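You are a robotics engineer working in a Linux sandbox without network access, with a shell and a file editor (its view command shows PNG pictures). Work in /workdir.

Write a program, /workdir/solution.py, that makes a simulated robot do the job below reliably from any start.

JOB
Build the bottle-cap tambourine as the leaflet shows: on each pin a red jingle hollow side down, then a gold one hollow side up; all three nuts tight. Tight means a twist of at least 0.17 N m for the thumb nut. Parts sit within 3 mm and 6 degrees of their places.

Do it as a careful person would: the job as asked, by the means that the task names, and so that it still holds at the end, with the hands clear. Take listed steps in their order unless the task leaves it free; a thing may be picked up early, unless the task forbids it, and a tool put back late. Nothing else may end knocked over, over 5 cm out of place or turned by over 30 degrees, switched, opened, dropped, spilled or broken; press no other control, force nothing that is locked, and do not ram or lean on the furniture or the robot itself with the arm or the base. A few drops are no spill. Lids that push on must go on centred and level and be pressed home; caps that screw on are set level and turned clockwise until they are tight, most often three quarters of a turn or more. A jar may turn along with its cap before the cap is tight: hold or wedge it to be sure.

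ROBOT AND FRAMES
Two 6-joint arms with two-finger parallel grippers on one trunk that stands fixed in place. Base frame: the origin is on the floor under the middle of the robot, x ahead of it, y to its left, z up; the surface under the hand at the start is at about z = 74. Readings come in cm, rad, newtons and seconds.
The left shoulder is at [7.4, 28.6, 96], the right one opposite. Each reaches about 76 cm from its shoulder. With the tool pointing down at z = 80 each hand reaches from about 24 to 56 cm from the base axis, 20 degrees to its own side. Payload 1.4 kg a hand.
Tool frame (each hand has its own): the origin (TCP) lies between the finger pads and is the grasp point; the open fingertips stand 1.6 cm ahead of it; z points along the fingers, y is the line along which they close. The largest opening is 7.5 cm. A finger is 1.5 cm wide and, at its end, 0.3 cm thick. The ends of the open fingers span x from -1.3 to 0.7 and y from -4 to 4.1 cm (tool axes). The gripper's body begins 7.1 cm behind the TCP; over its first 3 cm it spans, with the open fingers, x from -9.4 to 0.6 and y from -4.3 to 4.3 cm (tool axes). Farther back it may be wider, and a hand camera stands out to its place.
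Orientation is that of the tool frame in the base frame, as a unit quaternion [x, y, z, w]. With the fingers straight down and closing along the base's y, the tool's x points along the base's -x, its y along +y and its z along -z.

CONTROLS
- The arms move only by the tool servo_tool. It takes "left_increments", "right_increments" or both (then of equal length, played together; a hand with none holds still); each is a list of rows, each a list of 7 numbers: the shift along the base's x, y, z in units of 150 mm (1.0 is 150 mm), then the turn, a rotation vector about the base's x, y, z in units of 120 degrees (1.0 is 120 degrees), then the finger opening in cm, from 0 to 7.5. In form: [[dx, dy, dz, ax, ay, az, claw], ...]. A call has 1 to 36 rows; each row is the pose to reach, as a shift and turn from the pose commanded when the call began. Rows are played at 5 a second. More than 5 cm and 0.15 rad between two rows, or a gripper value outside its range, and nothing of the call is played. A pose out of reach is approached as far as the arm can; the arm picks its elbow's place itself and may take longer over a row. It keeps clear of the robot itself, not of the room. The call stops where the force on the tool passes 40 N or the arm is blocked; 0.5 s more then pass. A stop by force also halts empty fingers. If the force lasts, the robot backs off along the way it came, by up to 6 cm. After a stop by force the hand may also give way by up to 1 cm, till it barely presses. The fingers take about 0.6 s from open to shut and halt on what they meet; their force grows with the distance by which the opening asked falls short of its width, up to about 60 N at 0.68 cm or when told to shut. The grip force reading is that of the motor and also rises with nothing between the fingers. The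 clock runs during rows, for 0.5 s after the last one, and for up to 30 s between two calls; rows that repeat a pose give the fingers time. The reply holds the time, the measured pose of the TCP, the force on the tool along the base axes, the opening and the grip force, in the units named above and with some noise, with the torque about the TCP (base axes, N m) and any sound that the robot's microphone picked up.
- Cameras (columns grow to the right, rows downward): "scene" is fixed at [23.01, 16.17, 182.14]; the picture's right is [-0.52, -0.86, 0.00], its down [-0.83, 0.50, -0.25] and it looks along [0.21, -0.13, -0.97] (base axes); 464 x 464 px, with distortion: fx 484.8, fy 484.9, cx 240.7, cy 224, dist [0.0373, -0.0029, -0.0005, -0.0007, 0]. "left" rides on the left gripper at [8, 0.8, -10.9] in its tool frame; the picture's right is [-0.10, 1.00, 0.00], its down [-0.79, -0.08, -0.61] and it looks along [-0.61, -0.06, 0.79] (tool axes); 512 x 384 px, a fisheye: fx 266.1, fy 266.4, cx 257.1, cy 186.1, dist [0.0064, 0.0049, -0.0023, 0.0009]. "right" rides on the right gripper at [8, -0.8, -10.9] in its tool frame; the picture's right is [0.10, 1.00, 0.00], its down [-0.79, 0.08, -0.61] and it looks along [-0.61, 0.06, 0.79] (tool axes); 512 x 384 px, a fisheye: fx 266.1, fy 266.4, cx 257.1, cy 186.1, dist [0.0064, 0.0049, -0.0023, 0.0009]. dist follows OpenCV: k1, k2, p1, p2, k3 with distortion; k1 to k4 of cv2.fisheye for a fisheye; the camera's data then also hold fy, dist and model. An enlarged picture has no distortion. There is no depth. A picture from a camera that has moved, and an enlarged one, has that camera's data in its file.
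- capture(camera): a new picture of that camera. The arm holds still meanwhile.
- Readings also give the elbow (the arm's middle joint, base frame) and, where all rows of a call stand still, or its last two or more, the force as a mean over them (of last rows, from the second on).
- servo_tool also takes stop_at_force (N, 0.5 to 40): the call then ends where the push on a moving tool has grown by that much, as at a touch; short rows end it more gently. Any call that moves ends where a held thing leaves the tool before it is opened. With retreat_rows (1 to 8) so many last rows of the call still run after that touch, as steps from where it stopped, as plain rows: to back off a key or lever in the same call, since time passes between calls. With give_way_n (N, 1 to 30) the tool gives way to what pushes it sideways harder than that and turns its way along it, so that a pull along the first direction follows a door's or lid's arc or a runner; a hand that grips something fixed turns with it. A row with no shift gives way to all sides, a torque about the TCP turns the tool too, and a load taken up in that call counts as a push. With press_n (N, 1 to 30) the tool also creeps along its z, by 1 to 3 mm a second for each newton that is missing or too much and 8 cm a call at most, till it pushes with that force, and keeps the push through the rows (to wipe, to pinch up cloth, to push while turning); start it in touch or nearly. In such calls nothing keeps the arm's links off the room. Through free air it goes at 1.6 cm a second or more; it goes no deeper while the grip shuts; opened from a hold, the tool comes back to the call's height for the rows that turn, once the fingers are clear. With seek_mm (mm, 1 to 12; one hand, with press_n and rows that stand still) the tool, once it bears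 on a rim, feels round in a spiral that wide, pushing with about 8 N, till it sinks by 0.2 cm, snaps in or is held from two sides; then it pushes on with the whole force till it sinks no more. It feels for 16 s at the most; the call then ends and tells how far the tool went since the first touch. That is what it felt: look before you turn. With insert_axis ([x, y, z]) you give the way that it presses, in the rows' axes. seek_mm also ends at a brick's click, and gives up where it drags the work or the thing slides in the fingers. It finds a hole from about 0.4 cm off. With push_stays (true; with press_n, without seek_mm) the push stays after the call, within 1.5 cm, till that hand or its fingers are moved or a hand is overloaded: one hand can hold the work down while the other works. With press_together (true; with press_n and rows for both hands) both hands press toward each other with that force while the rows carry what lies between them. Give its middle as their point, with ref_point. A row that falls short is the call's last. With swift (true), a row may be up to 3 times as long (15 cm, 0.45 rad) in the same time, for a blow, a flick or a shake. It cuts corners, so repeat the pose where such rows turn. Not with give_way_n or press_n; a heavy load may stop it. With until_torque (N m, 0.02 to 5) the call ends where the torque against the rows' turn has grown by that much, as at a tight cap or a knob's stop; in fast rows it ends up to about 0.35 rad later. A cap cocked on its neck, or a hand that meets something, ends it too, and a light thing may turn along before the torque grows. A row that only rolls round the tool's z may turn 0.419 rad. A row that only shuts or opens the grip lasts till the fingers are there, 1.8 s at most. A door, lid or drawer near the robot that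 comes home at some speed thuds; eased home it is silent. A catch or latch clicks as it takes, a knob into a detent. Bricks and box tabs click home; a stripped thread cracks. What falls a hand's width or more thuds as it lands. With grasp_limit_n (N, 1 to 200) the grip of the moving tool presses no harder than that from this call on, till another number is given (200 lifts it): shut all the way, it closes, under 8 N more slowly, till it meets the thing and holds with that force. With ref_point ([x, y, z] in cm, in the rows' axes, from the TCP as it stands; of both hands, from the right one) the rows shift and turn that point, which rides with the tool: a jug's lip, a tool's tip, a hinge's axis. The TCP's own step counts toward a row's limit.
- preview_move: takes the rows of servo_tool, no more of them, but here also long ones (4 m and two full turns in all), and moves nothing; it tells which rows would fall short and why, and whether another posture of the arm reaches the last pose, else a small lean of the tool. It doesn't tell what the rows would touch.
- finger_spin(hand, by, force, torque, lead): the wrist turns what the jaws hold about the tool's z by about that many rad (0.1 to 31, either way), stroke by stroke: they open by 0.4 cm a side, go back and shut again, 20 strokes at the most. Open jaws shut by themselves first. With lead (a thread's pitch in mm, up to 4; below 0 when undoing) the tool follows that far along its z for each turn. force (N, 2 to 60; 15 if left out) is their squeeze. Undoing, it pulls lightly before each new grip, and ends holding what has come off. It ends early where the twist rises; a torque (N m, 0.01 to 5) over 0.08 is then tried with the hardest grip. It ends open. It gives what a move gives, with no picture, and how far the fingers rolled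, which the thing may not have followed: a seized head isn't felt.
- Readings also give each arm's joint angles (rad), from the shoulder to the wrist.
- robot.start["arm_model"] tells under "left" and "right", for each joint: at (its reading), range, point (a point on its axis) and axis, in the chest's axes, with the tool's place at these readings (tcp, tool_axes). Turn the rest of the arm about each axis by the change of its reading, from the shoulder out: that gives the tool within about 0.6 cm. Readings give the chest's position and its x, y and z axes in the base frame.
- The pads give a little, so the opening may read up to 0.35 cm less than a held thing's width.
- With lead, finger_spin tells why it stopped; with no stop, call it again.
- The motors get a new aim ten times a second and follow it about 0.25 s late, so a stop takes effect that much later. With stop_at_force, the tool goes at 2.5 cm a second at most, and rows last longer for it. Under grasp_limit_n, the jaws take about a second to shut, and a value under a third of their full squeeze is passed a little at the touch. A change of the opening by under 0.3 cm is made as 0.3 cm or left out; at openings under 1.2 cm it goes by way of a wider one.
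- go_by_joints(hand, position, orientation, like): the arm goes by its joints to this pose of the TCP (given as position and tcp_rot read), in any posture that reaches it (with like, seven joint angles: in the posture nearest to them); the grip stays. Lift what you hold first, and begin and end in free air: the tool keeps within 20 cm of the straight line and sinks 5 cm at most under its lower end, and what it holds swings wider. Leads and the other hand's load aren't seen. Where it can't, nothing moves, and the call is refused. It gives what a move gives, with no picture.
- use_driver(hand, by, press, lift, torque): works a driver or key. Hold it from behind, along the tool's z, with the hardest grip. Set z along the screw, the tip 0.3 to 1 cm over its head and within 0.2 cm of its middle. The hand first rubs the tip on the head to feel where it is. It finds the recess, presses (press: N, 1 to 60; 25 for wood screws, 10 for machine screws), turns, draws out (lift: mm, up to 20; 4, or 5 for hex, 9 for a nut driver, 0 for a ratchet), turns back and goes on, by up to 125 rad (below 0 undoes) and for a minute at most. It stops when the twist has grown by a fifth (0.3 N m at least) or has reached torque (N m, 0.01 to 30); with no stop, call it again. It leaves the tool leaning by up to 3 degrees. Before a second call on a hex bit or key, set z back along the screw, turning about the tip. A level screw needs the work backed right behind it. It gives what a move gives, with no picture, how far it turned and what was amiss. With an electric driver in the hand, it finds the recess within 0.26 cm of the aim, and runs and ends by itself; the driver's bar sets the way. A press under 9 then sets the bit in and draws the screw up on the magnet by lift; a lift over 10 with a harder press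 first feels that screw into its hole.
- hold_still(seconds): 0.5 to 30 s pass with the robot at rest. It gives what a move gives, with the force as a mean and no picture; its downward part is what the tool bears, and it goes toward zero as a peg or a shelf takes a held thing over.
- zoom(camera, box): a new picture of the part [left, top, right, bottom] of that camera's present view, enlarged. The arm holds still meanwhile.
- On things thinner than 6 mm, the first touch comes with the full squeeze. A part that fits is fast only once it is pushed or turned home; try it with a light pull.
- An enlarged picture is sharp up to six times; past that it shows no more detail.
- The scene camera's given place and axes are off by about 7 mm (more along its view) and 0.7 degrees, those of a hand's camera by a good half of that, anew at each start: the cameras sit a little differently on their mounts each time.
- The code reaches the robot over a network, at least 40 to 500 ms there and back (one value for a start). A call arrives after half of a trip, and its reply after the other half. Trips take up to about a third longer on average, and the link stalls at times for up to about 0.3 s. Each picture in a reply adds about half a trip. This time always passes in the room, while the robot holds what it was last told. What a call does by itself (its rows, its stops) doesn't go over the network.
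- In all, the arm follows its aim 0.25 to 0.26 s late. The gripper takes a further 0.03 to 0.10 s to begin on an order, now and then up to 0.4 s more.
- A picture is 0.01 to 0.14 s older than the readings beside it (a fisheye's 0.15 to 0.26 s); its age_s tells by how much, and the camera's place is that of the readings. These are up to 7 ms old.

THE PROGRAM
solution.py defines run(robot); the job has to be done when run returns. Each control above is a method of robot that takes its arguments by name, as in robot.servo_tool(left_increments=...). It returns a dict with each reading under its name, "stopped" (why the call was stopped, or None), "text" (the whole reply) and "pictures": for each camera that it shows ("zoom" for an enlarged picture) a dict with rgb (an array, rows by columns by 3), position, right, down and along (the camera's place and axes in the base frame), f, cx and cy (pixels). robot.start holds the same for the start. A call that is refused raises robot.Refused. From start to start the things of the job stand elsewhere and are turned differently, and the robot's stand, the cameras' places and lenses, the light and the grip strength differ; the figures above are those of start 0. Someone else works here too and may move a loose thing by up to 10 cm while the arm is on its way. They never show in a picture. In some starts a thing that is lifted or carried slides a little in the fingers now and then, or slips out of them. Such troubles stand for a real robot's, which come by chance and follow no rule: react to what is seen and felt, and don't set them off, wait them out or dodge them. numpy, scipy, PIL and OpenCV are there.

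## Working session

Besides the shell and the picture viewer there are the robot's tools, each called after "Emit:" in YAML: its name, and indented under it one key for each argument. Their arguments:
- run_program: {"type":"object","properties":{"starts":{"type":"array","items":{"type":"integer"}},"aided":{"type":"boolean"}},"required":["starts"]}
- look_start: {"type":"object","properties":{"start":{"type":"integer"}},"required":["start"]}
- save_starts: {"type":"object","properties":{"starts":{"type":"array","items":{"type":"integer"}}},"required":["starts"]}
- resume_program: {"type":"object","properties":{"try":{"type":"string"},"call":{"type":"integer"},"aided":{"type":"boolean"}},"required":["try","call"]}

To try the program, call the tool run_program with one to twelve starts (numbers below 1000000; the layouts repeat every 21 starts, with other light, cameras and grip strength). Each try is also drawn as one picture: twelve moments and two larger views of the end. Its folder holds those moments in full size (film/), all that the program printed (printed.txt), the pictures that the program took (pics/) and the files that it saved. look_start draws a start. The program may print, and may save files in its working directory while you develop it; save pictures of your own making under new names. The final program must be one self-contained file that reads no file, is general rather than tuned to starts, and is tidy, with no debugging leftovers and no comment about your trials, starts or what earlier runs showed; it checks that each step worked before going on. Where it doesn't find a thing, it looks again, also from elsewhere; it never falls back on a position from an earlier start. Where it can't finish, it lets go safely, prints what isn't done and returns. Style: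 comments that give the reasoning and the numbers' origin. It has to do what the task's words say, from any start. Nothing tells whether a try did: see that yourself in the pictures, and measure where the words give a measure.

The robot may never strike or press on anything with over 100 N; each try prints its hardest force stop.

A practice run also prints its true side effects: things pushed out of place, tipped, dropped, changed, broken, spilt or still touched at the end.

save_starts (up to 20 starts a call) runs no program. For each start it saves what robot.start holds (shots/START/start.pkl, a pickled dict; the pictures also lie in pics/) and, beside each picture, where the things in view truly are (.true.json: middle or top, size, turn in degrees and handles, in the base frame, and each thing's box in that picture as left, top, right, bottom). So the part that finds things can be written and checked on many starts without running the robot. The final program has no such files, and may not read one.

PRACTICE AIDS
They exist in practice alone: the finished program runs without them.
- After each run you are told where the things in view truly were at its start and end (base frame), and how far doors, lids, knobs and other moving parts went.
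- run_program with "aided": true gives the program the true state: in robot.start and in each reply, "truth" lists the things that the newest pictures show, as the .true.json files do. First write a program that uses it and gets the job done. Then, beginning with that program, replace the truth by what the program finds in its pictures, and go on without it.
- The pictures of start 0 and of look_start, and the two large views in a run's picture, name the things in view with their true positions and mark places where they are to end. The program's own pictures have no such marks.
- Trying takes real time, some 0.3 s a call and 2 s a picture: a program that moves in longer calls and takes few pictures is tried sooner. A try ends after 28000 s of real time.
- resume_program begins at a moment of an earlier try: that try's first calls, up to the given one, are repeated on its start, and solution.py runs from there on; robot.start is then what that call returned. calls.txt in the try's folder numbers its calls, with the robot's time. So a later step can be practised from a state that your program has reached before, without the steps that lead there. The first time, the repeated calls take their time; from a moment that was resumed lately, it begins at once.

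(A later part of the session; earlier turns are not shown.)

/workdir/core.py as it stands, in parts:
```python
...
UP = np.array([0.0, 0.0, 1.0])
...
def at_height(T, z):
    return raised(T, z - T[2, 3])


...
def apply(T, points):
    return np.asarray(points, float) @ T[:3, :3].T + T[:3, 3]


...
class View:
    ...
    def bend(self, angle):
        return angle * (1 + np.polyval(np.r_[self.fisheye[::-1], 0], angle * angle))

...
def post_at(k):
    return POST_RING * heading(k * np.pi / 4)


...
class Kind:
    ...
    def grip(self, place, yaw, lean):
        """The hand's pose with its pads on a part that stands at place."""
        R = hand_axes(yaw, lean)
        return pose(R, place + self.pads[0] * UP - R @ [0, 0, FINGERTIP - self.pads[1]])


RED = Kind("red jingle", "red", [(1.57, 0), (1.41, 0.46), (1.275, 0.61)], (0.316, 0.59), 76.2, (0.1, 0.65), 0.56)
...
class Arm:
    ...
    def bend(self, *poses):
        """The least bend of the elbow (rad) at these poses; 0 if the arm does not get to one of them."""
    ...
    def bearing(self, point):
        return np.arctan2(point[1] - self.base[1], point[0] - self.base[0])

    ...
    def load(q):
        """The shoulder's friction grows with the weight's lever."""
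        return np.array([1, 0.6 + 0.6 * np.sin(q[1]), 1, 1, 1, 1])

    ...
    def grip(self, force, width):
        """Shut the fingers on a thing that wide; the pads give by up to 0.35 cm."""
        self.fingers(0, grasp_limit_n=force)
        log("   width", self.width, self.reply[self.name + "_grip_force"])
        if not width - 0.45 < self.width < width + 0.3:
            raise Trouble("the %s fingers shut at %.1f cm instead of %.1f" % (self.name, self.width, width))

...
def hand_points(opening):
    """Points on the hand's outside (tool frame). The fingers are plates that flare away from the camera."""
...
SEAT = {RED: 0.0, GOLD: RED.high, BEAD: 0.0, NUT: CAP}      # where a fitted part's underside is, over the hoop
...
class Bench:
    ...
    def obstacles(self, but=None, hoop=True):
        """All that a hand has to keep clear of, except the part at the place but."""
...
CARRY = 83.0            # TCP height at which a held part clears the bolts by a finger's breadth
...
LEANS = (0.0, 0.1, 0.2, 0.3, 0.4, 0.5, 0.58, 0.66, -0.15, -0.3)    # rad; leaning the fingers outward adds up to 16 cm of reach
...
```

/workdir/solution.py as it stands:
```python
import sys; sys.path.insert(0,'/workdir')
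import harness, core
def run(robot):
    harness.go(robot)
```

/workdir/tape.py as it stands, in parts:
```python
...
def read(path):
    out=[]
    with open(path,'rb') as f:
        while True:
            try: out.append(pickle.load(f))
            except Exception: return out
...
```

```bash
cd /workdir && cut -c1-170 runs/025_start1/log.txt | grep -v "turns" | head -330
```

```text
[34] misfits [2.4 2.4 2.1 3.9 3.1 2.2 2.9 2.4 1.1 1.7 3.1 2.4 3.6 3.7 1.4 2.1 1.5 1.  1.8]
[34] hoop [48.55 -8.6  74.9 ] 164
[34] teal [47.18 19.38 76.4 ] 76.26664566491931
[34] red jingle [[52.0, -51.3], [49.9, -46.3], [44.0, -32.1], [46.0, -36.8], [48.0, -41.6]]
[34] gold jingle [[51.3, -34.7], [53.3, -39.6], [55.3, -44.4], [49.2, -29.9], [57.2, -49.2]]
[34] bead [[30.5, 1.1], [28.0, 20.5], [26.0, 12.2]]
[34] nut [[25.1, -14.5], [25.1, -20.5], [31.8, -34.0]]
[34] checkpoint
[34] work place [46.  -6.  74.9] 0
[34] slide [-2.55  2.6 ] 0 right share 1.0 t 70.5
[37]    hoop [0.07 0.08 0.05] [ 0.06  0.27 -0.61] share 0.84 margin 1.7
[39]    width 3.51 28.4
[44]    hoop [ 0.1  -0.27  0.13] [ 0.21  0.32 -0.8 ] share 0.83 margin 2.0
[44] red jingle from [ 43.99 -32.05  76.2 ] right lean 0.0 roll 0.0 t 96.8
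[47]    found red jingle 1 [0.14 0.2  0.03] share 0.93
[48]    grip off [-0.01 -0.07 -0.01]
[49]    width 3.09 14.5
[50]    to post 1 roll 0.5
[52]    held [ 0.   -0.04 -0.01] [ 0.47 -0.6   0.  ] share 0.90
[53]    hoop [-0.09  0.02  0.11] [0.16 0.63 0.2 ] share 0.60 margin 2.8
[53]    miss [[ 0.25 -0.02]]
[57]    hoop [ 0.   -0.01  0.13] [0.14 0.65 0.01] share 0.62 margin 2.3
[57]    aimed 8.0 s [[0.   0.02]]
[58]    down [ 0.08 -0.01 -1.14] [-0.2, -0.4, 0.8]
[62]    found red jingle 1 [0.14 0.04 0.17] share 0.76
[62] checkpoint
[62] red jingle from [ 45.97 -36.84  76.2 ] right lean 0.0 roll 0.0 t 137.1
[64]    found red jingle 1 [0.12 0.11 0.04] share 0.92
[65]    grip off [-0.12 -0.02  0.04]
[66]    width 3.09 9.5
[67]    to post 2 roll 1.5
[69]    held [ 0.04 -0.06 -0.06] [-0.73 -0.52  0.  ] share 0.82
[70]    hoop [-0.   -0.01  0.17] [0.06 0.25 0.16] share 0.59 margin 1.5
[70]    miss [[0.12 0.11]]
[73]    hoop [-0.01 -0.03  0.13] [ 0.03  0.3  -0.08] share 0.62 margin 1.6
[73]    aimed 5.6 s [[0.01 0.01]]
[74]    down [ 0.02  0.05 -1.12] [2.3, 2.3, 0.0]
[78]    found red jingle 1 [-0.06  0.15  0.11] share 0.71
[78] checkpoint
[78] red jingle from [ 47.97 -41.64  76.2 ] right lean 0.1 roll 0.0 t 174.3
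[80]    found red jingle 1 [0.1  0.03 0.03] share 0.91
[81]    grip off [ 0.02  0.11 -0.11]
[82]    width 3.07 14.4
[83]    to post 4 roll -0.0
[85]    held [ 0.02  0.09 -0.05] [ 0.21 -0.86 -0.02] share 0.96
[86]    hoop [-0.1  -0.02  0.04] [ 0.05  0.59 -0.03] share 0.74 margin 2.2
[86]    miss [[-0.    0.05]]
[88]    hoop [ 0.01 -0.04  0.09] [ 0.01  0.62 -0.11] share 0.74 margin 2.3
[88]    aimed 3.2 s [[0.03 0.  ]]
[89]    down [ 0.04  0.05 -1.2 ] [-0.6, -0.3, 0.0]
[93]    found red jingle 1 [0.08 0.1  0.05] share 0.81
[93] checkpoint
[93] red jingle from [ 49.94 -46.33  76.2 ] right lean 0.3 roll 0.0 t 208.2
[95]    found red jingle 1 [0.05 0.04 0.09] share 0.90
[96]    grip off [-0.07  0.09  0.1 ]
[97]    width 3.07 9.2
[98]    to post 5 roll 1.0
[100]    held [-0.    0.05 -0.01] [-0.28 -0.16  0.09] share 0.94
[101]    hoop [0.01 0.03 0.1 ] [-0.    0.62 -0.06] share 0.82 margin 3.6
[101]    miss [[-0.2  -0.14]]
[108]    hoop [ 0.05 -0.06  0.12] [ 0.01  0.62 -0.17] share 0.85 margin 2.8
[108]    aimed 15.5 s [[-0.02  0.07]]
[109]    down [-0.14  0.02 -1.59] [8.9, 2.9, -0.3]
[113]    found red jingle 1 [-0.04  0.06  0.08] share 0.80
[113] checkpoint
[113] red jingle from [ 51.98 -51.28  76.2 ] right lean 0.3 roll 0.5 t 254.0
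[115]    found red jingle 1 [0.04 0.06 0.1 ] share 0.93
[116]    grip off [0.15 0.04 0.09]
[117]    width 3.07 13.4
[118]    to post 7 roll -1.0
[120]    held [ 0.04  0.02 -0.03] [-0.3  -0.33  0.1 ] share 0.94
[121]    hoop [-0.2   0.04  0.11] [ 0.35  0.73 -0.35] share 0.73 margin 1.9
[121]    miss [[ 0.16 -0.19]]
[123]    hoop [-0.03  0.02  0.12] [0.24 0.68 0.08] share 0.78 margin 1.9
[123]    aimed 3.1 s [[0.02 0.01]]
[124]    down [-0.16 -0.09 -1.5 ] [-2.3, -1.8, -1.3]
[128]    found red jingle 1 [0.1  0.1  0.13] share 0.74
[128] checkpoint
[128] gold jingle from [ 49.24 -29.92  76.7 ] right lean 0.0 roll 0.0 t 287.2
[130]    found gold jingle 1 [ 0.1   0.1  -0.07] share 0.82
[131]    grip off [ 0.04  0.   -0.06]
[132]    width 3.07 13.7
[133]    to post 1 roll 0.0
[135]    held [-0.08  0.01  0.04] [ 0.2  -0.98  0.  ] share 0.88
[136]    hoop [-0.05 -0.11  0.14] [0.17 0.74 0.14] share 0.54 margin 1.4
[136]    miss [[0.22 0.24]]
[140]    hoop [-0.01  0.01  0.14] [ 0.21  0.72 -0.05] share 0.56 margin 1.3
[140]    aimed 8.1 s [[-0.    0.02]]
[141]    down [ 0.05  0.08 -1.01] [-2.1, -1.6, 0.3]
[145]    found gold jingle 1 [0.13 0.07 0.02] share 0.71
[145] checkpoint
[145] gold jingle from [ 51.27 -34.73  76.7 ] right lean 0.0 roll 0.0 t 323.7
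[147]    found gold jingle 1 [ 0.08  0.11 -0.06] share 0.80
[148]    grip off [-0.22  0.04 -0.34]
[149]    width 3.07 13.5
[150]    to post 2 roll 0.0
[152]    held [-0.03 -0.01 -0.05] [-0.86 -1.25  0.  ] share 0.96
[153]    hoop [-0.14  0.01  0.12] [0.13 0.62 0.42] share 0.60 margin 1.6
[153]    miss [[0.3  0.22]]
[158]    hoop [-0.01  0.02  0.12] [ 0.21  0.67 -0.01] share 0.60 margin 1.4
[158]    aimed 10.5 s [[-0.05 -0.04]]
[159]    down [ 0.04  0.06 -1.17] [4.6, 1.9, 0.5]
[163]    found gold jingle 1 [0.05 0.02 0.1 ] share 0.72
[163] checkpoint
[163] gold jingle from [ 53.26 -39.56  76.7 ] right lean 0.1 roll 0.0 t 363.0
[165]    found gold jingle 1 [ 0.05  0.13 -0.04] share 0.77
[166]    grip off [ 0.05 -0.06 -0.3 ]
[167]    width 3.07 13.9
[168]    to post 4 roll 0.0
[170]    held [-0.07 -0.05  0.02] [ 0.47 -0.9  -0.05] share 0.85
[171]    hoop [-0.05 -0.1   0.08] [-0.    0.57 -0.05] share 0.74 margin 1.9
[171]    miss [[0.28 0.04]]
[173]    hoop [-0.01  0.04  0.1 ] [0.01 0.51 0.01] share 0.77 margin 2.0
[173]    aimed 3.2 s [[ 0.01 -0.02]]
[174]    down [ 0.06 -0.04 -1.14] [3.4, 2.2, -0.1]
[178]    found gold jingle 1 [-0.07 -0.05  0.05] share 0.84
[178] checkpoint
[178] gold jingle from [ 55.26 -44.39  76.7 ] right lean 0.3 roll 0.0 t 393.8
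[180]    found gold jingle 1 [-0.1   0.16  0.06] share 0.88
[181]    grip off [0.11 0.19 0.14]
[182]    width 3.02 15.4
[183]    to post 5 roll 0.0
[185]    held [-0.16  0.16  0.19] [ 1.58 -1.58 -0.51] share 0.95
[186]    hoop [-0.02 -0.01  0.1 ] [ 0.01  0.29 -0.22] share 0.65 margin 2.5
[186]    miss [[0.19 0.16]]
[188]    hoop [-0.02 -0.    0.11] [0.01 0.37 0.01] share 0.65 margin 2.5
[188]    aimed 3.2 s [[-0.03 -0.02]]
[189]    down [ 0.01  0.08 -1.19] [4.9, 1.9, 0.3]
[193]    found gold jingle 1 [ 0.03 -0.03  0.09] share 0.89
[193] checkpoint
[193] gold jingle from [ 57.25 -49.21  76.7 ] right lean 0.4 roll 0.0 t 424.9
[195]    found gold jingle 1 [-0.08  0.25  0.05] share 0.89
[196]    grip off [ 0.23 -0.    0.2 ]
[197]    width 3.02 14.6
[198]    to post 7 roll 0.0
[200]    held [-0.12  0.09  0.15] [-0.68 -1.84  0.29] share 0.95
[201]    hoop [ 0.03 -0.03  0.1 ] [0.37 0.3  0.12] share 0.78 margin 4.8
[201]    miss [[0.18 0.11]]
[203]    hoop [0.01 0.02 0.1 ] [0.39 0.31 0.01] share 0.78 margin 4.8
[203]    aimed 3.2 s [[-0.03 -0.04]]
[204]    down [ 0.05 -0.01 -0.98] [-2.8, -2.7, 0.6]
[208]    found gold jingle 1 [-0.06 -0.16  0.2 ] share 0.88
[208] checkpoint
[209] bead from [30.47  1.09 74.  ] left lean 0.0 roll 0.0 t 39.7
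[211]    found bead 1 [-0.1  -0.08  0.17] share 0.95
[212]    grip off [-0.   -0.07 -0.09]
[213]    width 1.9 15.3
[214]    to post 0 roll 0.0
[216]    held [ 0.09 -0.05 -0.12] [0.38 0.72 0.  ] share 0.62
[217]    hoop [-0.07 -0.02 -0.13] [-0.07  0.49  0.32] share 0.56 margin 2.3
[217]    miss [[-0.07  0.07]]
[226]    hoop [-0.03 -0.01 -0.06] [-0.03  0.5  -0.05] share 0.52 margin 2.0
[226]    aimed 20.4 s [[ 0.11 -0.01]]
[228]    hoop [ 0.01  0.03 -0.04] [-0.01  0.51  0.07] share 0.52 margin 2.2
[228]    aimed 3.0 s [[ 0.03 -0.02]]
[229]    down [-0.19  0.08 -1.62] [3.7, -2.3, -1.4]
[233]    found bead 1 [ 0.01 -0.01 -0.03] share 0.78
[233] checkpoint
[235] bead from [26.   12.19 74.  ] right lean 0.0 roll 0.0 t 466.0
[237]    found bead 1 [-0.   -0.05  0.46] share 1.00
[238]    grip off [ 0.01 -0.11 -0.08]
[239]    width 1.9 15.5
[240]    to post 3 roll 0.0
[242]    held [-0.04 -0.07 -0.09] [-0.51  0.27  0.01] share 0.62
[243]    hoop [-0.03  0.01  0.1 ] [0.04 0.55 0.01] share 0.61 margin 1.4
[243]    miss [[0.1  0.02]]
[248]    hoop [ 0.11 -0.08  0.14] [ 0.16  0.54 -0.26] share 0.63 margin 1.3
[248]    aimed 10.6 s [[-0.04  0.09]]
[251]    hoop [-0.04  0.05  0.12] [0.14 0.51 0.13] share 0.61 margin 1.3
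[251]    aimed 5.3 s [[-0.02 -0.07]]
[252]    down [ 0.06  0.04 -1.07] [1.6, 1.8, 1.2]
[256]    found bead 1 [0.1  0.09 0.07] share 0.85
[256] checkpoint
[257] bead from [28.04 20.54 74.  ] right lean 0.4 roll 0.0 t 567.0
[259]    found bead 1 [ 0.08 -0.23  0.55] share 1.00
[260]    grip off [ 0.06 -0.02  0.09]
[261]    width 1.82 11.5
[262]    to post 6 roll 0.0
[264]    held [-0.08 -0.06 -0.02] [-0.39  1.18  0.16] share 0.66
[265]    hoop [-0.02  0.03  0.  ] [0.15 0.39 0.08] share 0.60 margin 3.0
[265]    miss [[-0.07 -0.09]]
[269]    hoop [ 0.08 -0.04  0.1 ] [ 0.2   0.36 -0.12] share 0.60 margin 2.8
[269]    aimed 8.3 s [[-0.09  0.07]]
[271]    hoop [0.01 0.   0.1 ] [ 0.2   0.34 -0.1 ] share 0.60 margin 3.1
[271]    aimed 3.0 s [[-0.06 -0.03]]
[272]    down [ 0.02  0.12 -1.15] [3.0, 1.5, -0.6]
[276]    found bead 1 [0.14 0.11 0.07] share 0.87
[276] checkpoint
[276] teal t 522.1
[279]    teal [-0.02 -0.11 -0.04] -1.2499999999999987 share 0.74 0.78
[281]    teal [ 0.01 -0.06  0.02] 0.25000000000000033 share 0.70 0.74
[283]    width 3.43 55.8
[286]    teal [ 0.14 -0.2  -0.14] -0.7500000000000042 share 0.76 0.79
[286]    held [0.23 0.17 0.01] [-0.36  0.34  0.92]
[288]    hoop [-0.1  -0.12 -0.01] [-0.27  0.07  0.4 ] share 0.34 margin 0.2
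[288]    teal [-0.   -0.01  0.  ] 0.25000000000000033 share 0.78 0.80
[288]    miss [-0.12  0.43 -0.19  0.38 -0.12  0.32] heights [0.24 0.09 0.18]
[290]    hoop [ 0.05  0.05 -0.01] [-0.27  0.06  0.16] share 0.32 margin 0.3
[290]    teal [ 0. -0. -0.] 0.25000000000000033 share 0.78 0.80
[290]    miss [-0.05  0.06 -0.03  0.02 -0.04  0.03] heights [0.38 0.27 0.43]
[292]    teal [-0.01 -0.    0.  ] -0.7500000000000042 share 0.77 0.78
[292]    down [-1.18 -1.44 -1.27] [-1.18 -1.45 -1.28] [-0.6, 2.3, -0.1]
[296]    hoop [-0.12  0.02  0.06] [-0.31  0.3  -0.36] share 0.81 margin 1.0
[296] checkpoint
[296] slide [0. 0.] -20 right share 1.0 t 613.0
[300]    hoop [0.18 0.16 0.1 ] [0.23 0.15 1.19] share 0.83 margin 1.0
[302]    width 3.43 27.8
[307]    hoop [ 0.29 -0.24  0.11] [ 0.16  0.29 -3.84] share 0.84 margin 1.0
[308] nut from [ 25.14 -14.47  74.  ] right lean 0.0 roll 0.0 t 673.4
[310]    found nut 1 [-0.08  0.22  0.09] share 0.67
[311]    grip off [-0.04 -0.08 -0.06]
[312]    width 2.26 13.4
[313]    to post 3 roll 0.0
[315]    held [ 0.1  -0.02 -0.09] [0.51 0.23 0.01] share 0.51
[316]    hoop [-0.18  0.03  0.07] [0.16 0.54 0.06] share 0.67 margin 0.0
[316]    bolt [-0.02 -0.03  0.  ] share 0.83
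[316]    miss [[0.33 0.05]]
[319]    hoop [ 0.06 -0.03  0.1 ] [ 0.21  0.52 -0.07] share 0.66 margin 0.0
[319]    bolt [-0.12 -0.03  0.  ] share 0.70
[319]    aimed 5.6 s [[0.01 0.01]]
[320]    down [ 0.08  0.01 -0.77] [1.4, 1.1, -0.3]
[323]    found nut 1 [ 0.03 -0.02  0.13] share 0.80
[323] checkpoint
[327]    found nut 1 [ 0.01 -0.02  0.13] share 0.72
[329]    width 2.39 15.0
[336]    found nut 1 [-0.1  -0.07  0.14] share 0.74
[338]    width 2.42 14.7
[345]    found nut 1 [-0.19 -0.04  0.1 ] share 0.74
[347]    width 2.29 9.2
[354]    found nut 1 [-0.12  0.06  0.14] share 0.71
[356]    width 2.44 9.0
[362]    hold 0 [ 0.24 -0.12 -0.45] [-3.7, 1.9, 4.5]
[368]    found nut 1 [-0.03  0.01  0.1 ] share 0.69
[370]    width 2.37 13.1
[376]    found nut 1 [-0.09  0.09  0.11] share 0.72
[378]    width 2.37 13.6
[384]    found nut 1 [-0.04 -0.01  0.14] share 0.70
[386]    width 2.39 14.8
[392]    found nut 1 [ 0.05 -0.02  0.11] share 0.67
[394]    width 2.42 14.2
[400]    found nut 1 [-0.02  0.02  0.11] share 0.74
[402]    width 2.37 12.8
[408]    found nut 1 [-0.06  0.03  0.13] share 0.67
[410]    width 2.37 13.3
[416]    found nut 1 [ 0.03 -0.01  0.11] share 0.67
[418]    width 2.39 31.4
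[427]    found nut 1 [-0.01 -0.15  0.12] share 0.74
[429]    width 2.39 31.4
[438]    found nut 1 [-0.06  0.1   0.1 ] share 0.70
[440]    width 2.34 31.2
[449]    found nut 1 [ 0.1  -0.03  0.11] share 0.69
[451]    width 2.31 32.1
[460]    found nut 1 [-0.14  0.13  0.1 ] share 0.64
[462]    width 2.34 32.4
[471]    found nut 1 [-0.13  0.02  0.05] share 0.71
[473]    width 2.34 31.5
[482]    found nut 1 [-0.15  0.08  0.  ] share 0.68
[484]    width 2.39 33.6
[493] TIGHT 3 idle 0.09 t 1039.9
[496]    hoop [-0.62 -0.2   0.09] [ 0.42  0.28 -6.34] share 0.72 margin 1.0
[496] checkpoint
[496] slide [0. 0.] -126 right share 1.0 t 1041.4
[499]    hoop [ 0.03 -0.    0.09] [0.35 0.21 0.51] share 0.87 margin 1.0
[501]    width 3.43 26.8
[507]    hoop [-0.63  0.37  0.05] [ 0.19  0.59 -4.94] share 0.94 margin 1.0
[508] nut from [ 25.08 -20.54  74.  ] right lean 0.0 roll 0.0 t 1076.2
[510]    found nut 1 [-0.12  0.36  0.04] share 0.85
[511]    grip off [-0.04 -0.12 -0.12]
[512]    width 2.26 11.6
[513]    to post 6 roll 0.0
[515]    held [ 0.2  -0.09 -0.06] [0.43 1.08 0.01] share 0.53
[516]    hoop [-0.05 -0.07  0.1 ] [0.15 0.53 0.12] share 0.67 margin 0.0
[516]    bolt [-0.07 -0.04  0.  ] share 0.63
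[516]    miss [[-0.08  0.14]]
[518]    hoop [ 0.04 -0.01  0.11] [0.15 0.49 0.05] share 0.66 margin 0.0
[518]    bolt [-0.05 -0.02  0.  ] share 0.60
[518]    aimed 3.1 s [[-0.02  0.  ]]
[519]    down [ 0.06  0.09 -0.8 ] [-4.0, -2.8, 0.4]
[522]    found nut 1 [0.06 0.05 0.15] share 0.81
[522] checkpoint
[526]    found nut 1 [0.04 0.07 0.12] share 0.74
[528]    width 2.37 13.6
[535]    found nut 1 [-0.07  0.03  0.12] share 0.73
[537]    width 2.42 14.5
[544]    found nut 1 [-0.05 -0.03  0.12] share 0.71
[546]    width 2.26 11.8
[553]    found nut 1 [-0.09  0.06  0.13] share 0.70
[555]    width 2.42 14.3
[561]    hold 0 [ 0.1  -0.37 -0.5 ] [-10.5, 4.4, 5.9]
[567]    found nut 1 [0.12 0.1  0.11] share 0.69
[569]    width 2.37 14.5
[575]    found nut 1 [ 0.06 -0.03  0.11] share 0.71
[577]    width 2.37 13.6
[583]    found nut 1 [-0.02 -0.01  0.12] share 0.65
[585]    width 2.42 14.2
[591]    found nut 1 [ 0.02 -0.    0.1 ] share 0.62
[593]    width 2.44 7.6
[599]    found nut 1 [ 0.09 -0.09  0.13] share 0.72
[601]    width 2.34 13.1
[607]    found nut 1 [-0.04  0.08  0.1 ] share 0.58
[609]    width 2.37 15.0
[615]    found nut 1 [-0.06 -0.07  0.12] share 0.60
[617]    width 2.39 32.0
[626]    found nut 1 [-0.   -0.01  0.1 ] share 0.66
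[628]    width 2.39 30.5
[637]    found nut 1 [-0.09  0.06  0.1 ] share 0.67
[639]    width 2.34 32.0
[648]    found nut 1 [-0.03  0.02  0.13] share 0.66
[650]    width 2.34 30.7
[659]    found nut 1 [-0.02  0.04  0.1 ] share 0.64
[661]    width 2.34 32.1
[670]    found nut 1 [-0.1   0.06  0.06] share 0.72
[672]    width 2.34 32.1
[681]    found nut 1 [-0.01  0.01  0.01] share 0.72
[683]    width 2.39 32.6
[695]    found nut 1 [-0.2   0.19 -0.02] share 0.69
[697]    width 2.37 32.4
[701] TIGHT 6 idle 0.09 t 1455.2
[704]    hoop [-0.09  0.28  0.14] [ 0.3   0.06 -7.87] share 0.54 margin 1.0
[704] checkpoint
[704] slide [0. 0.] -77 right share 1.0 t 1456.4
[707]    hoop [-0.17 -0.1   0.08] [0.13 0.31 0.06] share 0.82 margin 1.0
[709]    width 3.46 26.8
[714]    hoop [-0.18  0.04  0.12] [0.15 0.59 1.75] share 0.82 margin 1.0
[714] nut from [ 31.77 -34.02  74.  ] right lean 0.0 roll 0.0 t 1485.7
[716]    found nut 1 [-0.11  0.49  0.05] share 0.83
[717]    grip off [-0.14  0.05 -0.03]
[718]    width 2.26 15.1
[719]    to post 0 roll 0.0
[721]    held [ 0.04  0.04 -0.03] [0.07 0.27 0.  ] share 0.49
```

```bash
cd /workdir && for d in runs/024_*; do echo $d $(stat -c %y $d/ck_start.pkl | cut -c12-19) $(stat -c %y $d/log.txt | cut -c12-19) $(stat -c %y $d/film | cut -c12-19); done; grep -l finger_spin runs/*/calls.txt; for d in runs/01[3-9]_* runs/02[0-3]_*; do echo $d $(stat -c %y $d/solution.py | cut -c12-19) $(stat -c %y $d/ck_start.pkl | cut -c12-19) $(stat -c %y $d/log.txt | cut -c12-19) $(head -1 $d/calls.txt) $(tail -1 $d/calls.txt); done
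```

```text
runs/024_start1 08:11:55 08:13:28 08:13:37
runs/024_start10 08:11:56 08:13:32 08:13:41
runs/024_start14 08:11:55 08:13:22 08:13:32
runs/024_start15 08:11:26 08:13:03 08:13:13
runs/024_start16 08:12:29 08:13:53 08:14:01
runs/024_start18 08:11:26 08:13:11 08:13:21
runs/024_start2 08:11:26 08:13:07 08:13:17
runs/024_start3 08:11:56 08:13:25 08:13:34
runs/024_start4 08:11:26 08:12:58 08:13:07
runs/024_start6 08:12:30 08:13:59 08:14:07
runs/015_start7/calls.txt
runs/017_start7/calls.txt
runs/013_start7 06:29:17 06:31:53 06:32:02 1 1.9 s servo_tool 89 173.5 s zoom
runs/014_start7 06:34:57 06:34:58 06:38:01 1 1.9 s servo_tool 140 255.6 s servo_tool
runs/015_start7 06:39:25 06:41:40 06:43:04 1 1.9 s servo_tool 162 296.1 s zoom
runs/016_start7 06:44:32 06:44:34 06:44:40 1 1.9 s servo_tool 154 258.0 s preview_move
runs/017_start7 06:45:39 06:45:41 06:49:10 1 1.9 s servo_tool 161 383.5 s zoom
runs/018_start7 06:51:01 06:51:37 06:56:45 1 1.9 s servo_tool 243 446.7 s capture
runs/019_start7 07:00:11 07:05:31 07:13:45 1 1.9 s servo_tool 333 617.1 s capture
runs/020_start7 07:16:39 07:24:51 07:29:54 1 1.9 s servo_tool 406 721.3 s capture
runs/021_start7 07:32:51 07:32:54 07:39:05 1 1.9 s servo_tool 409 756.2 s capture
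runs/022_start7 07:42:16 07:42:20 07:46:59 1 1.9 s servo_tool 399 744.1 s capture
runs/023_start7 07:53:33 07:58:39 08:03:22 1 1.9 s servo_tool 475 817.6 s zoom
```

```bash
cd /workdir && sed -n 323,400p runs/025_start1/calls.txt | tr '\n' ';' | cut -c1-2500; echo; grep -E "turns|TIGHT" runs/025_start1/log.txt | awk '{print $1,$3,$5}' | tr '\n' ';' | cut -c1-5000
```

```text
323 706.1 s zoom;324 707.4 s servo_tool;325 707.5 s preview_move;326 712.0 s servo_tool;327 712.2 s zoom;328 713.4 s servo_tool;329 715.3 s servo_tool;330 719.6 s servo_tool;331 723.9 s servo_tool;332 724.8 s servo_tool;333 725.9 s servo_tool;334 733.8 s servo_tool;335 735.0 s servo_tool;336 735.2 s zoom;337 736.5 s servo_tool;338 738.3 s servo_tool;339 742.6 s servo_tool;340 746.9 s servo_tool;341 747.8 s servo_tool;342 748.9 s servo_tool;343 756.8 s servo_tool;344 757.8 s servo_tool;345 758.0 s zoom;346 759.4 s servo_tool;347 761.3 s servo_tool;348 765.6 s servo_tool;349 770.0 s servo_tool;350 770.8 s servo_tool;351 771.7 s servo_tool;352 779.6 s servo_tool;353 780.7 s servo_tool;354 780.8 s zoom;355 782.0 s servo_tool;356 783.9 s servo_tool;357 788.3 s servo_tool;358 792.6 s servo_tool;359 793.5 s servo_tool;360 794.5 s servo_tool;361 800.8 s servo_tool;362 803.3 s servo_tool;363 803.5 s preview_move;364 803.6 s preview_move;365 803.8 s preview_move;366 804.0 s preview_move;367 810.9 s servo_tool;368 811.1 s zoom;369 812.3 s servo_tool;370 814.1 s servo_tool;371 817.2 s servo_tool;372 820.4 s servo_tool;373 821.3 s servo_tool;374 822.4 s servo_tool;375 827.4 s servo_tool;376 827.6 s zoom;377 828.8 s servo_tool;378 830.7 s servo_tool;379 833.8 s servo_tool;380 836.9 s servo_tool;381 837.7 s servo_tool;382 838.8 s servo_tool;383 843.9 s servo_tool;384 844.0 s zoom;385 845.3 s servo_tool;386 847.1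 s servo_tool;387 850.2 s servo_tool;388 853.3 s servo_tool;389 854.2 s servo_tool;390 855.5 s servo_tool;391 860.6 s servo_tool;392 860.7 s zoom;393 862.0 s servo_tool;394 863.9 s servo_tool;395 867.0 s servo_tool;396 870.0 s servo_tool;397 870.9 s servo_tool;398 872.0 s servo_tool;399 877.1 s servo_tool;400 877.2 s zoom;

[330] 0.29 0.00;[331] 0.57 0.02;[339] 0.86 0.02;[340] 1.15 -0.01;[348] 1.43 0.00;[349] 1.72 0.01;[357] 2.01 0.00;[358] 2.29 -0.01;[371] 2.47 -0.02;[372] 2.64 -0.03;[379] 2.82 0.02;[380] 2.99 0.01;[387] 3.17 -0.02;[388] 3.34 0.01;[395] 3.52 -0.03;[396] 3.69 0.00;[403] 3.87 -0.02;[404] 4.04 0.01;[411] 4.22 0.01;[412] 4.39 -0.01;[419] 4.47 0.01;[420] 4.55 0.01;[421] 4.63 0.02;[422] 4.71 0.02;[423] 4.74 0.02;[430] 4.82 0.02;[431] 4.90 0.04;[432] 4.98 0.03;[433] 5.06 -0.01;[434] 5.09 0.02;[441] 5.17 0.02;[442] 5.25 0.02;[443] 5.33 0.01;[444] 5.41 0.02;[445] 5.44 0.02;[452] 5.52 0.02;[453] 5.60 0.01;[454] 5.68 0.03;[455] 5.76 0.05;[456] 5.79 -0.02;[463] 5.87 -0.01;[464] 5.95 0.02;[465] 6.03 0.02;[466] 6.11 0.02;[467] 6.14 0.05;[474] 6.22 0.07;[475] 6.30 0.08;[476] 6.38 0.10;[477] 6.46 0.16;[478] 6.49 0.11;[485] 6.57 0.20;[486] 6.60 0.19;[487] 6.64 0.19;[488] 6.67 0.00;[489] 6.75 0.22;[490] 6.78 0.21;[491] 6.81 0.30;[493] 3 0.09;[529] 0.29 0.00;[530] 0.57 0.00;[538] 0.86 -0.03;[539] 1.15 -0.01;[547] 1.43 0.00;[548] 1.72 0.00;[556] 2.01 0.02;[557] 2.29 -0.02;[570] 2.47 -0.05;[571] 2.64 -0.01;[578] 2.82 -0.01;[579] 2.99 -0.03;[586] 3.17 -0.02;[587] 3.34 0.01;[594] 3.52 -0.01;[595] 3.69 0.00;[602] 3.87 0.01;[603] 4.04 0.03;[610] 4.22 -0.01;[611] 4.39 0.00;[618] 4.47 0.02;[619] 4.55 0.03;[620] 4.63 0.01;[621] 4.71 0.05;[622] 4.74 0.01;[629] 4.82 0.03;[630] 4.90 -0.02;[631] 4.98 -0.02;[632] 5.06 -0.03;[633] 5.09 0.01;[640] 5.17 0.02;[641] 5.25 0.00;[642] 5.33 0.01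;[643] 5.41 0.02;[644] 5.44 0.02;[651] 5.52 0.01;[652] 5.60 -0.02;[653] 5.68 0.01;[654] 5.76 0.01;[655] 5.79 0.00;[662] 5.87 -0.03;[663] 5.95 0.02;[664] 6.03 0.01;[665] 6.11 0.04;[666] 6.14 0.03;[673] 6.22 0.09;[674] 6.30 0.10;[675] 6.38 0.11;[676] 6.46 0.11;[677] 6.49 0.12;[684] 6.57 0.17;[685] 6.60 0.02;[686] 6.68 0.17;[687] 6.72 0.24;[688] 6.75 0.27;[689] 6.78 0.24;[690] 6.81 0.23;[691] 6.84 0.26;[698] 6.92 -0.09;[699] 7.00 0.41;[701] 6 0.09;[735] 0.29 0.00;[736] 0.57 0.00;[744] 0.86 0.01;[745] 1.15 -0.01;[753] 1.43 -0.01;[754] 1.72 0.02;[762] 2.01 -0.02;[763] 2.29 0.02;[776] 2.47 0.02;[777] 2.64 0.01;[784] 2.82 -0.01;[785] 2.99 0.00;[792] 3.17 0.00;[793] 3.34 -0.01;[800] 3.52 0.00;[801] 3.69 0.00;[808] 3.87 0.02;[809] 4.04 -0.01;[816] 4.22 0.03;[817] 4.39 0.00;[824] 4.47 -0.02;[825] 4.55 -0.01;[826] 4.63 0.00;[827] 4.71 -0.04;[828] 4.74 0.01;[835] 4.82 0.03;[836] 4.90 -0.01;[837] 4.98 0.01;[838] 5.06 0.01;[839] 5.09 -0.01;[846] 5.17 0.01;[847] 5.25 0.00;[848] 5.33 -0.01;[849] 5.41 -0.02;[850] 5.44 0.00;[857] 5.52 0.02;[858] 5.60 0.03;[859] 5.68 0.04;[860] 5.76 0.00;[861] 5.79 0.00;[868] 5.87 -0.01;[869] 5.95 -0.02;[870] 6.03 0.03;[871] 6.11 0.00;[872] 6.14 0.05;[879] 6.22 0.07;[880] 6.30 0.06;[881] 6.38 0.07;[882] 6.46 0.11;[883] 6.49 0.11;[890] 6.57 0.15;[891] 6.60 0.17;[892] 6.64 0.20;[893] 6.67 0.23;[894] 6.70 0.24;[895] 6.73 0.06;[896] 6.81 0.21;[897] 6.84 0.24;[904] 6.92 0.04;[905] 7.00 0.27;[906] 7.03 0.27;[907] 7.07 0.34;[909] 0 0.09;
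```

```bash
cd /workdir && for r in 015 017; do cat runs/${r}_start7/solution.py | cut -c1-220; tail -n 14 runs/${r}_start7/log.txt | cut -c1-400; tail -n 12 runs/${r}_start7/calls.txt | tr '\n' ';'; done
```

```text
import sys; sys.path.insert(0,'/workdir')
import harness, core
from core import *
def body(job):
    job.fit_part(NUT,6); core.checkpoint(job)
    arm,entry,held=job.last
    def state(w):
        r=arm.reply; core.log(w,gap(arm.pose,entry)[:3],np.degrees(gap(arm.pose,entry)[3:]),r['right_force'],r['right_torque'],r['right_width'],'t',r['t'])
    state('on'); job.held_part(arm,NUT,held)
    for n in range(3):
        r=job.robot.finger_spin(hand='right',by=6.3,force=15,torque=0.08,lead=1.5); arm.take(r); state('spun')
        core.log([l for l in r['text'].split('\n') if not l.startswith(('left_','right_','t:','chest'))])
        job.held_part(arm,NUT,held)
def run(robot):
    harness.go(robot,resume=('014_start7',140),body=body)
[154]    final [[0.06 0.01]]
[155]    down [ 0.09 -0.07 -0.25] [-1.9, 2.8, -0.2]
[155] checkpoint
[155] on [ 0.08 -0.06 -0.25] [-0.27 -0.23 -0.02] [-0.8, 0.5, 0.1] [-0.06, -0.01, -0.04] 7.49 t 284.1
[156]    held [ 0.01  0.   -0.03] [-0.05  0.27 -0.  ] share 0.77
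[157] spun [ 0.09 -0.08 -0.24] [-0.29 -0.25 -0.03] [0.5, -0.4, 0.3] [-0.04, -0.01, -0.04] 0.0 t 291.0
[157] ['fingers rolled: 0.0', 'strokes: 0', 'stopped: the jaws are shut, and hold nothing']
[158]    held [ 0.02  0.   -0.03] [-0.1   0.21 -0.  ] share 0.77
[159] spun [ 0.1  -0.07 -0.24] [-0.29 -0.26 -0.02] [0.0, 0.3, 1.1] [-0.04, -0.01, -0.08] 0.0 t 293.5
[159] ['fingers rolled: 0.0', 'strokes: 0', 'stopped: the jaws are shut, and hold nothing']
[160]    held [ 0.01  0.   -0.03] [-0.04  0.27 -0.  ] share 0.77
[161] spun [ 0.1  -0.08 -0.25] [-0.3  -0.25 -0.02] [-0.2, 0.2, 0.2] [-0.03, 0.0, -0.03] 0.0 t 295.9
[161] ['fingers rolled: 0.0', 'strokes: 0', 'stopped: the jaws are shut, and hold nothing']
[162]    held [ 0.01  0.   -0.03] [-0.05  0.27 -0.  ] share 0.78
151 277.8 s servo_tool;152 278.0 s zoom;153 280.6 s servo_tool;154 280.8 s zoom;155 284.1 s servo_tool;156 284.2 s zoom;157 291.0 s finger_spin;158 291.1 s zoom;159 293.5 s finger_spin;160 293.6 s zoom;161 295.9 s finger_spin;162 296.1 s zoom;import sys; sys.path.insert(0,'/workdir')
import harness, core
from core import *
def body(job):
    job.park(job.left); both=job.arms; job.arms=(job.right,); job.fit_part(NUT,6); job.arms=both; core.checkpoint(job)
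    arm,entry,held=job.last
    def state(w):
        r=arm.reply; core.log(w,gap(arm.pose,entry)[:3],np.degrees(gap(arm.pose,entry)[3:]),r['right_force'],r['right_torque'],r['right_width'],'t',r['t'])
    state('on'); job.held_part(arm,NUT,held)
    for n in range(3):
        r=job.robot.finger_spin(hand='right',by=6.3,force=15,torque=0.08,lead=1.5); arm.take(r); state('spun')
        core.log([l for l in r['text'].split('\n') if not l.startswith(('left_','right_','t:','chest'))])
        job.held_part(arm,NUT,held)
def run(robot):
    harness.go(robot,resume=('014_start7',140),body=body)
[153]    final [[0.05 0.01]]
[154]    down [ 0.14  0.07 -0.43] [-1.3, -0.4, -0.1]
[154] checkpoint
[154] on [ 0.13  0.06 -0.43] [ 0.29 -0.28  0.04] [-1.3, -0.4, -0.1] [0.04, -0.01, -0.06] 2.38 t 285.8
[155]    held [ 0.    0.01 -0.02] [-0.54 -1.32 -0.02] share 0.73
[156] spun [ 0.22  0.21 -1.39] [  -1.7     0.29 -122.91] [-0.9, -0.7, 2.0] [-0.11, -0.17, -0.06] 7.49 t 334.9
[156] ['stopped: the force on the tool changed by as much as was asked; the commanded pose is now the measured one', 'fingers rolled: 1.518', 'strokes: 2']
[157]    held [ 0.03 -0.22 -0.64] [-1.35 -0.42 -0.02] share 0.85
[158] spun [ 0.4   0.14 -1.17] [  -1.89    0.43 -123.29] [3.2, 2.4, 1.8] [-0.12, 0.08, 0.06] 2.28 t 360.8
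[158] ['fingers rolled: 0.052', 'strokes: 3', 'stopped: the arm has no room for the strokes']
[159]    held [-0.08  0.01 -0.43] [-1.46 -0.33 -0.02] share 0.65
[160] spun [ 0.58  0.19 -0.99] [  -2.13    0.8  -123.48] [1.2, 1.4, 1.8] [-0.1, 0.02, 0.11] 2.28 t 383.3
[160] ['fingers rolled: 0.052', 'strokes: 3', 'stopped: the arm has no room for the strokes']
[161]    held [-0.18  0.02 -0.23] [-1.71 -0.43 -0.03] share 0.67
150 279.0 s servo_tool;151 279.1 s zoom;152 281.8 s servo_tool;153 282.0 s zoom;154 285.8 s servo_tool;155 286.0 s zoom;156 334.9 s finger_spin;157 335.1 s zoom;158 360.8 s finger_spin;159 360.9 s zoom;160 383.3 s finger_spin;161 383.5 s zoom;
```

```bash
cd /workdir && cat > tmp/fs.py <<'EOF'
from dev import *
for r in ('015','017'):
    tp=read('runs/%s_start7/tape.pkl'%r)
    for n,kw,rep in tp:
        if n=='finger_spin':
            print(r,kw, rep if isinstance(rep,str) else rep['text'][:700].replace('\n',' | '))
EOF
./py tmp/fs.py
```

```text
015 {'hand': 'right', 'by': 6.3, 'force': 15, 'torque': 0.08, 'lead': 1.5} t: 291.0 | left_position: [37.37, -10.8, 81.82] | left_tcp_rot: [-0.288, 0.957, -0.025, 0.017] | left_force: [-2.8, 3.8, -0.1] | left_mean force: [-3.61, 4.22, -0.43] | left_torque: [-0.01, -0.03, -0.01] | left_width: 2.41 | left_grip_force: 14.4 | left_joint angles: [0.833, 1.091, 0.0, 0.81, 1.18, 1.58, 1.417] | left_elbow: [23.11, 11.2, 108.21] | right_position: [32.36, -42.45, 95.37] | right_tcp_rot: [0.202, 0.973, -0.024, 0.105] | right_force: [0.5, -0.4, 0.3] | right_mean force: [0.28, 0.14, 0.63] | right_torque: [-0.04, -0.01, -0.04] | right_width: 0.0 | right_grip_force: 0.0 | right_joint angles: [-0.438, 0.045, 0.0, 1.868, 1.012, 1.567, -0.03] | right_elbow: [8.9, -31.41, 122.39] | chest position: [0.0, -0.01, 96.02] | che
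015 {'hand': 'right', 'by': 6.3, 'force': 15, 'torque': 0.08, 'lead': 1.5} t: 293.5 | left_position: [37.38, -10.8, 81.82] | left_tcp_rot: [-0.288, 0.957, -0.025, 0.017] | left_force: [-2.7, 4.0, -0.8] | left_mean force: [-3.42, 3.92, -0.37] | left_torque: [-0.03, -0.05, -0.03] | left_width: 2.41 | left_grip_force: 14.5 | left_joint angles: [0.833, 1.091, 0.0, 0.81, 1.18, 1.58, 1.417] | left_elbow: [23.11, 11.2, 108.21] | right_position: [32.36, -42.45, 95.36] | right_tcp_rot: [0.202, 0.973, -0.024, 0.105] | right_force: [0.0, 0.3, 1.1] | right_mean force: [0.09, -0.01, 0.22] | right_torque: [-0.04, -0.01, -0.08] | right_width: 0.0 | right_grip_force: 0.1 | right_joint angles: [-0.438, 0.045, 0.0, 1.868, 1.012, 1.567, -0.03] | right_elbow: [8.9, -31.41, 122.39] | chest position: [0.0, -0.01, 96.02] | che
015 {'hand': 'right', 'by': 6.3, 'force': 15, 'torque': 0.08, 'lead': 1.5} t: 295.9 | left_position: [37.38, -10.81, 81.82] | left_tcp_rot: [-0.288, 0.957, -0.025, 0.017] | left_force: [-3.2, 4.2, -0.7] | left_mean force: [-3.37, 3.98, -0.26] | left_torque: [-0.09, -0.03, 0.01] | left_width: 2.41 | left_grip_force: 14.3 | left_joint angles: [0.833, 1.093, 0.0, 0.81, 1.18, 1.58, 1.417] | left_elbow: [23.11, 11.2, 108.21] | right_position: [32.35, -42.45, 95.36] | right_tcp_rot: [0.202, 0.974, -0.023, 0.105] | right_force: [-0.2, 0.2, 0.2] | right_mean force: [0.1, 0.02, 0.35] | right_torque: [-0.03, 0.0, -0.03] | right_width: 0.0 | right_grip_force: 0.1 | right_joint angles: [-0.438, 0.045, 0.0, 1.868, 1.012, 1.567, -0.03] | right_elbow: [8.9, -31.41, 122.39] | chest position: [0.0, -0.01, 96.02] | chest 
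017 {'hand': 'right', 'by': 6.3, 'force': 15, 'torque': 0.08, 'lead': 1.5} t: 334.9 | left_position: [31.26, 42.65, 95.38] | left_tcp_rot: [-0.241, 0.966, 0.029, 0.092] | left_force: [0.0, 0.0, 0.4] | left_torque: [0.06, 0.0, 0.0] | left_width: 5.02 | left_grip_force: 0.0 | left_joint angles: [-0.459, 0.035, 0.0, 1.88, 1.037, 1.588, 0.03] | left_elbow: [8.6, 31.31, 122.4] | right_position: [37.39, -8.65, 80.2] | right_tcp_rot: [0.701, 0.712, 0.031, 0.003] | right_force: [-0.9, -0.7, 2.0] | right_torque: [-0.11, -0.17, -0.06] | right_width: 7.49 | right_grip_force: 0.0 | right_joint angles: [0.489, 0.483, 0.0, 1.981, 0.616, 1.559, 2.044] | right_elbow: [18.59, -23.3, 119.4] | chest position: [-0.01, -0.01, 96.02] | chest axes: [[1.0, 0.0, 0.0001], [0.0, 1.0, 0.0], [-0.0001, 0.0, 1.0]] | stopped: the for
017 {'hand': 'right', 'by': 6.3, 'force': 15, 'torque': 0.08, 'lead': 1.5} t: 360.8 | left_position: [31.26, 42.66, 95.38] | left_tcp_rot: [-0.241, 0.966, 0.029, 0.092] | left_force: [-0.1, 0.0, -0.9] | left_torque: [0.01, 0.01, -0.03] | left_width: 5.02 | left_grip_force: 0.0 | left_joint angles: [-0.459, 0.035, 0.0, 1.88, 1.037, 1.588, 0.03] | left_elbow: [8.6, 31.31, 122.4] | right_position: [37.57, -8.73, 80.43] | right_tcp_rot: [0.704, 0.71, 0.03, 0.002] | right_force: [3.2, 2.4, 1.8] | right_torque: [-0.12, 0.08, 0.06] | right_width: 2.28 | right_grip_force: 10.3 | right_joint angles: [0.483, 0.483, 0.0, 1.97, 0.63, 1.557, 2.046] | right_elbow: [18.6, -23.4, 119.43] | chest position: [0.0, -0.01, 96.02] | chest axes: [[1.0, 0.0, 0.0], [0.0, 1.0, 0.0], [0.0, 0.0, 1.0]] | fingers rolled: 0.052 | stro
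017 {'hand': 'right', 'by': 6.3, 'force': 15, 'torque': 0.08, 'lead': 1.5} t: 383.3 | left_position: [31.26, 42.66, 95.38] | left_tcp_rot: [-0.241, 0.966, 0.029, 0.092] | left_force: [0.2, 0.1, 0.1] | left_torque: [-0.01, 0.0, -0.01] | left_width: 5.02 | left_grip_force: 0.1 | left_joint angles: [-0.459, 0.035, 0.0, 1.878, 1.037, 1.588, 0.03] | left_elbow: [8.6, 31.31, 122.4] | right_position: [37.75, -8.68, 80.61] | right_tcp_rot: [0.705, 0.709, 0.028, -0.001] | right_force: [1.2, 1.4, 1.8] | right_torque: [-0.1, 0.02, 0.11] | right_width: 2.28 | right_grip_force: 11.1 | right_joint angles: [0.48, 0.487, 0.0, 1.957, 0.644, 1.552, 2.046] | right_elbow: [18.72, -23.42, 119.29] | chest position: [0.0, -0.01, 96.02] | chest axes: [[1.0, 0.0, 0.0], [0.0, 1.0, 0.0], [0.0, 0.0, 1.0]] | fingers rolled: 0.052 | 
```

```bash
cd /workdir && cat > tmp/st.py <<'EOF'
from dev import *
import core
core.log=lambda *w:None
job=harness.load('runs/025_start7/ck_50.pkl',None)
kind=RED;k=2
place=apply(job.hoop, post_at(k) + (SEAT[kind] + 0.5) * UP); print(place)
discs, hand = job.obstacles(place), hand_points(kind.opening)
arm=job.right
for lean in LEANS[:8]:
    out=[]
    for roll in (0, 0.5, -0.5, 1, -1, 1.5, -1.5):
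        yaw = arm.bearing(place) + roll
        T = kind.grip(place, yaw, lean)
        P=apply(T,hand); D=np.reshape(discs,(-1,4))
        side=np.linalg.norm(P[:,None,:2]-D[:,:2],axis=2)-D[:,2]; c=np.maximum(side,P[:,2:]-D[:,3]); i,j=np.unravel_index(c.argmin(),c.shape)
        out.append('%.2f/%.2f h%.1f'%(arm.bend(T,at_height(T,CARRY)),c.min(),D[j,3]))
    print(lean,out)
EOF
./py tmp/st.py
```

```text
[47.94  1.43 75.4 ]
0.0 ['0.00/-0.05 h74.9', '0.00/-0.05 h74.9', '0.00/-0.05 h74.9', '0.00/-0.05 h74.9', '0.00/-0.05 h74.9', '0.00/-0.05 h79.3', '0.00/0.47 h74.9']
0.1 ['0.00/-0.12 h74.9', '0.00/-0.12 h74.9', '0.00/-0.12 h74.9', '0.00/-0.12 h74.9', '0.00/0.03 h74.9', '0.00/0.08 h74.9', '0.00/0.48 h74.9']
0.2 ['0.51/-0.18 h74.9', '0.49/-0.18 h74.9', '0.49/-0.18 h74.9', '0.42/-0.13 h74.9', '0.43/0.05 h74.9', '0.00/0.22 h74.9', '0.00/0.49 h74.9']
0.3 ['0.91/-0.23 h74.9', '0.87/-0.23 h74.9', '0.87/-0.23 h74.9', '0.72/-0.10 h74.9', '0.72/0.07 h74.9', '0.31/0.23 h74.9', '0.32/0.47 h74.9']
0.4 ['1.16/-0.27 h74.9', '1.10/-0.27 h74.9', '1.10/-0.27 h74.9', '0.89/-0.08 h74.9', '0.89/0.12 h74.9', '0.34/0.31 h74.9', '0.35/0.47 h74.9']
0.5 ['1.36/-0.31 h74.9', '1.28/-0.31 h74.9', '1.28/-0.27 h74.9', '1.02/-0.07 h74.9', '1.03/0.17 h74.9', '0.30/0.34 h74.9', '0.32/0.48 h74.9']
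0.58 ['1.49/-0.33 h74.9', '1.41/-0.33 h74.9', '1.41/-0.28 h74.9', '1.12/-0.05 h74.9', '1.12/0.17 h74.9', '0.00/0.34 h74.9', '0.00/0.48 h74.9']
0.66 ['1.62/-0.34 h74.9', '1.52/-0.34 h74.9', '1.52/-0.34 h74.9', '1.20/-0.04 h74.9', '1.20/0.14 h74.9', '0.00/0.33 h74.9', '0.00/0.49 h74.9']
```

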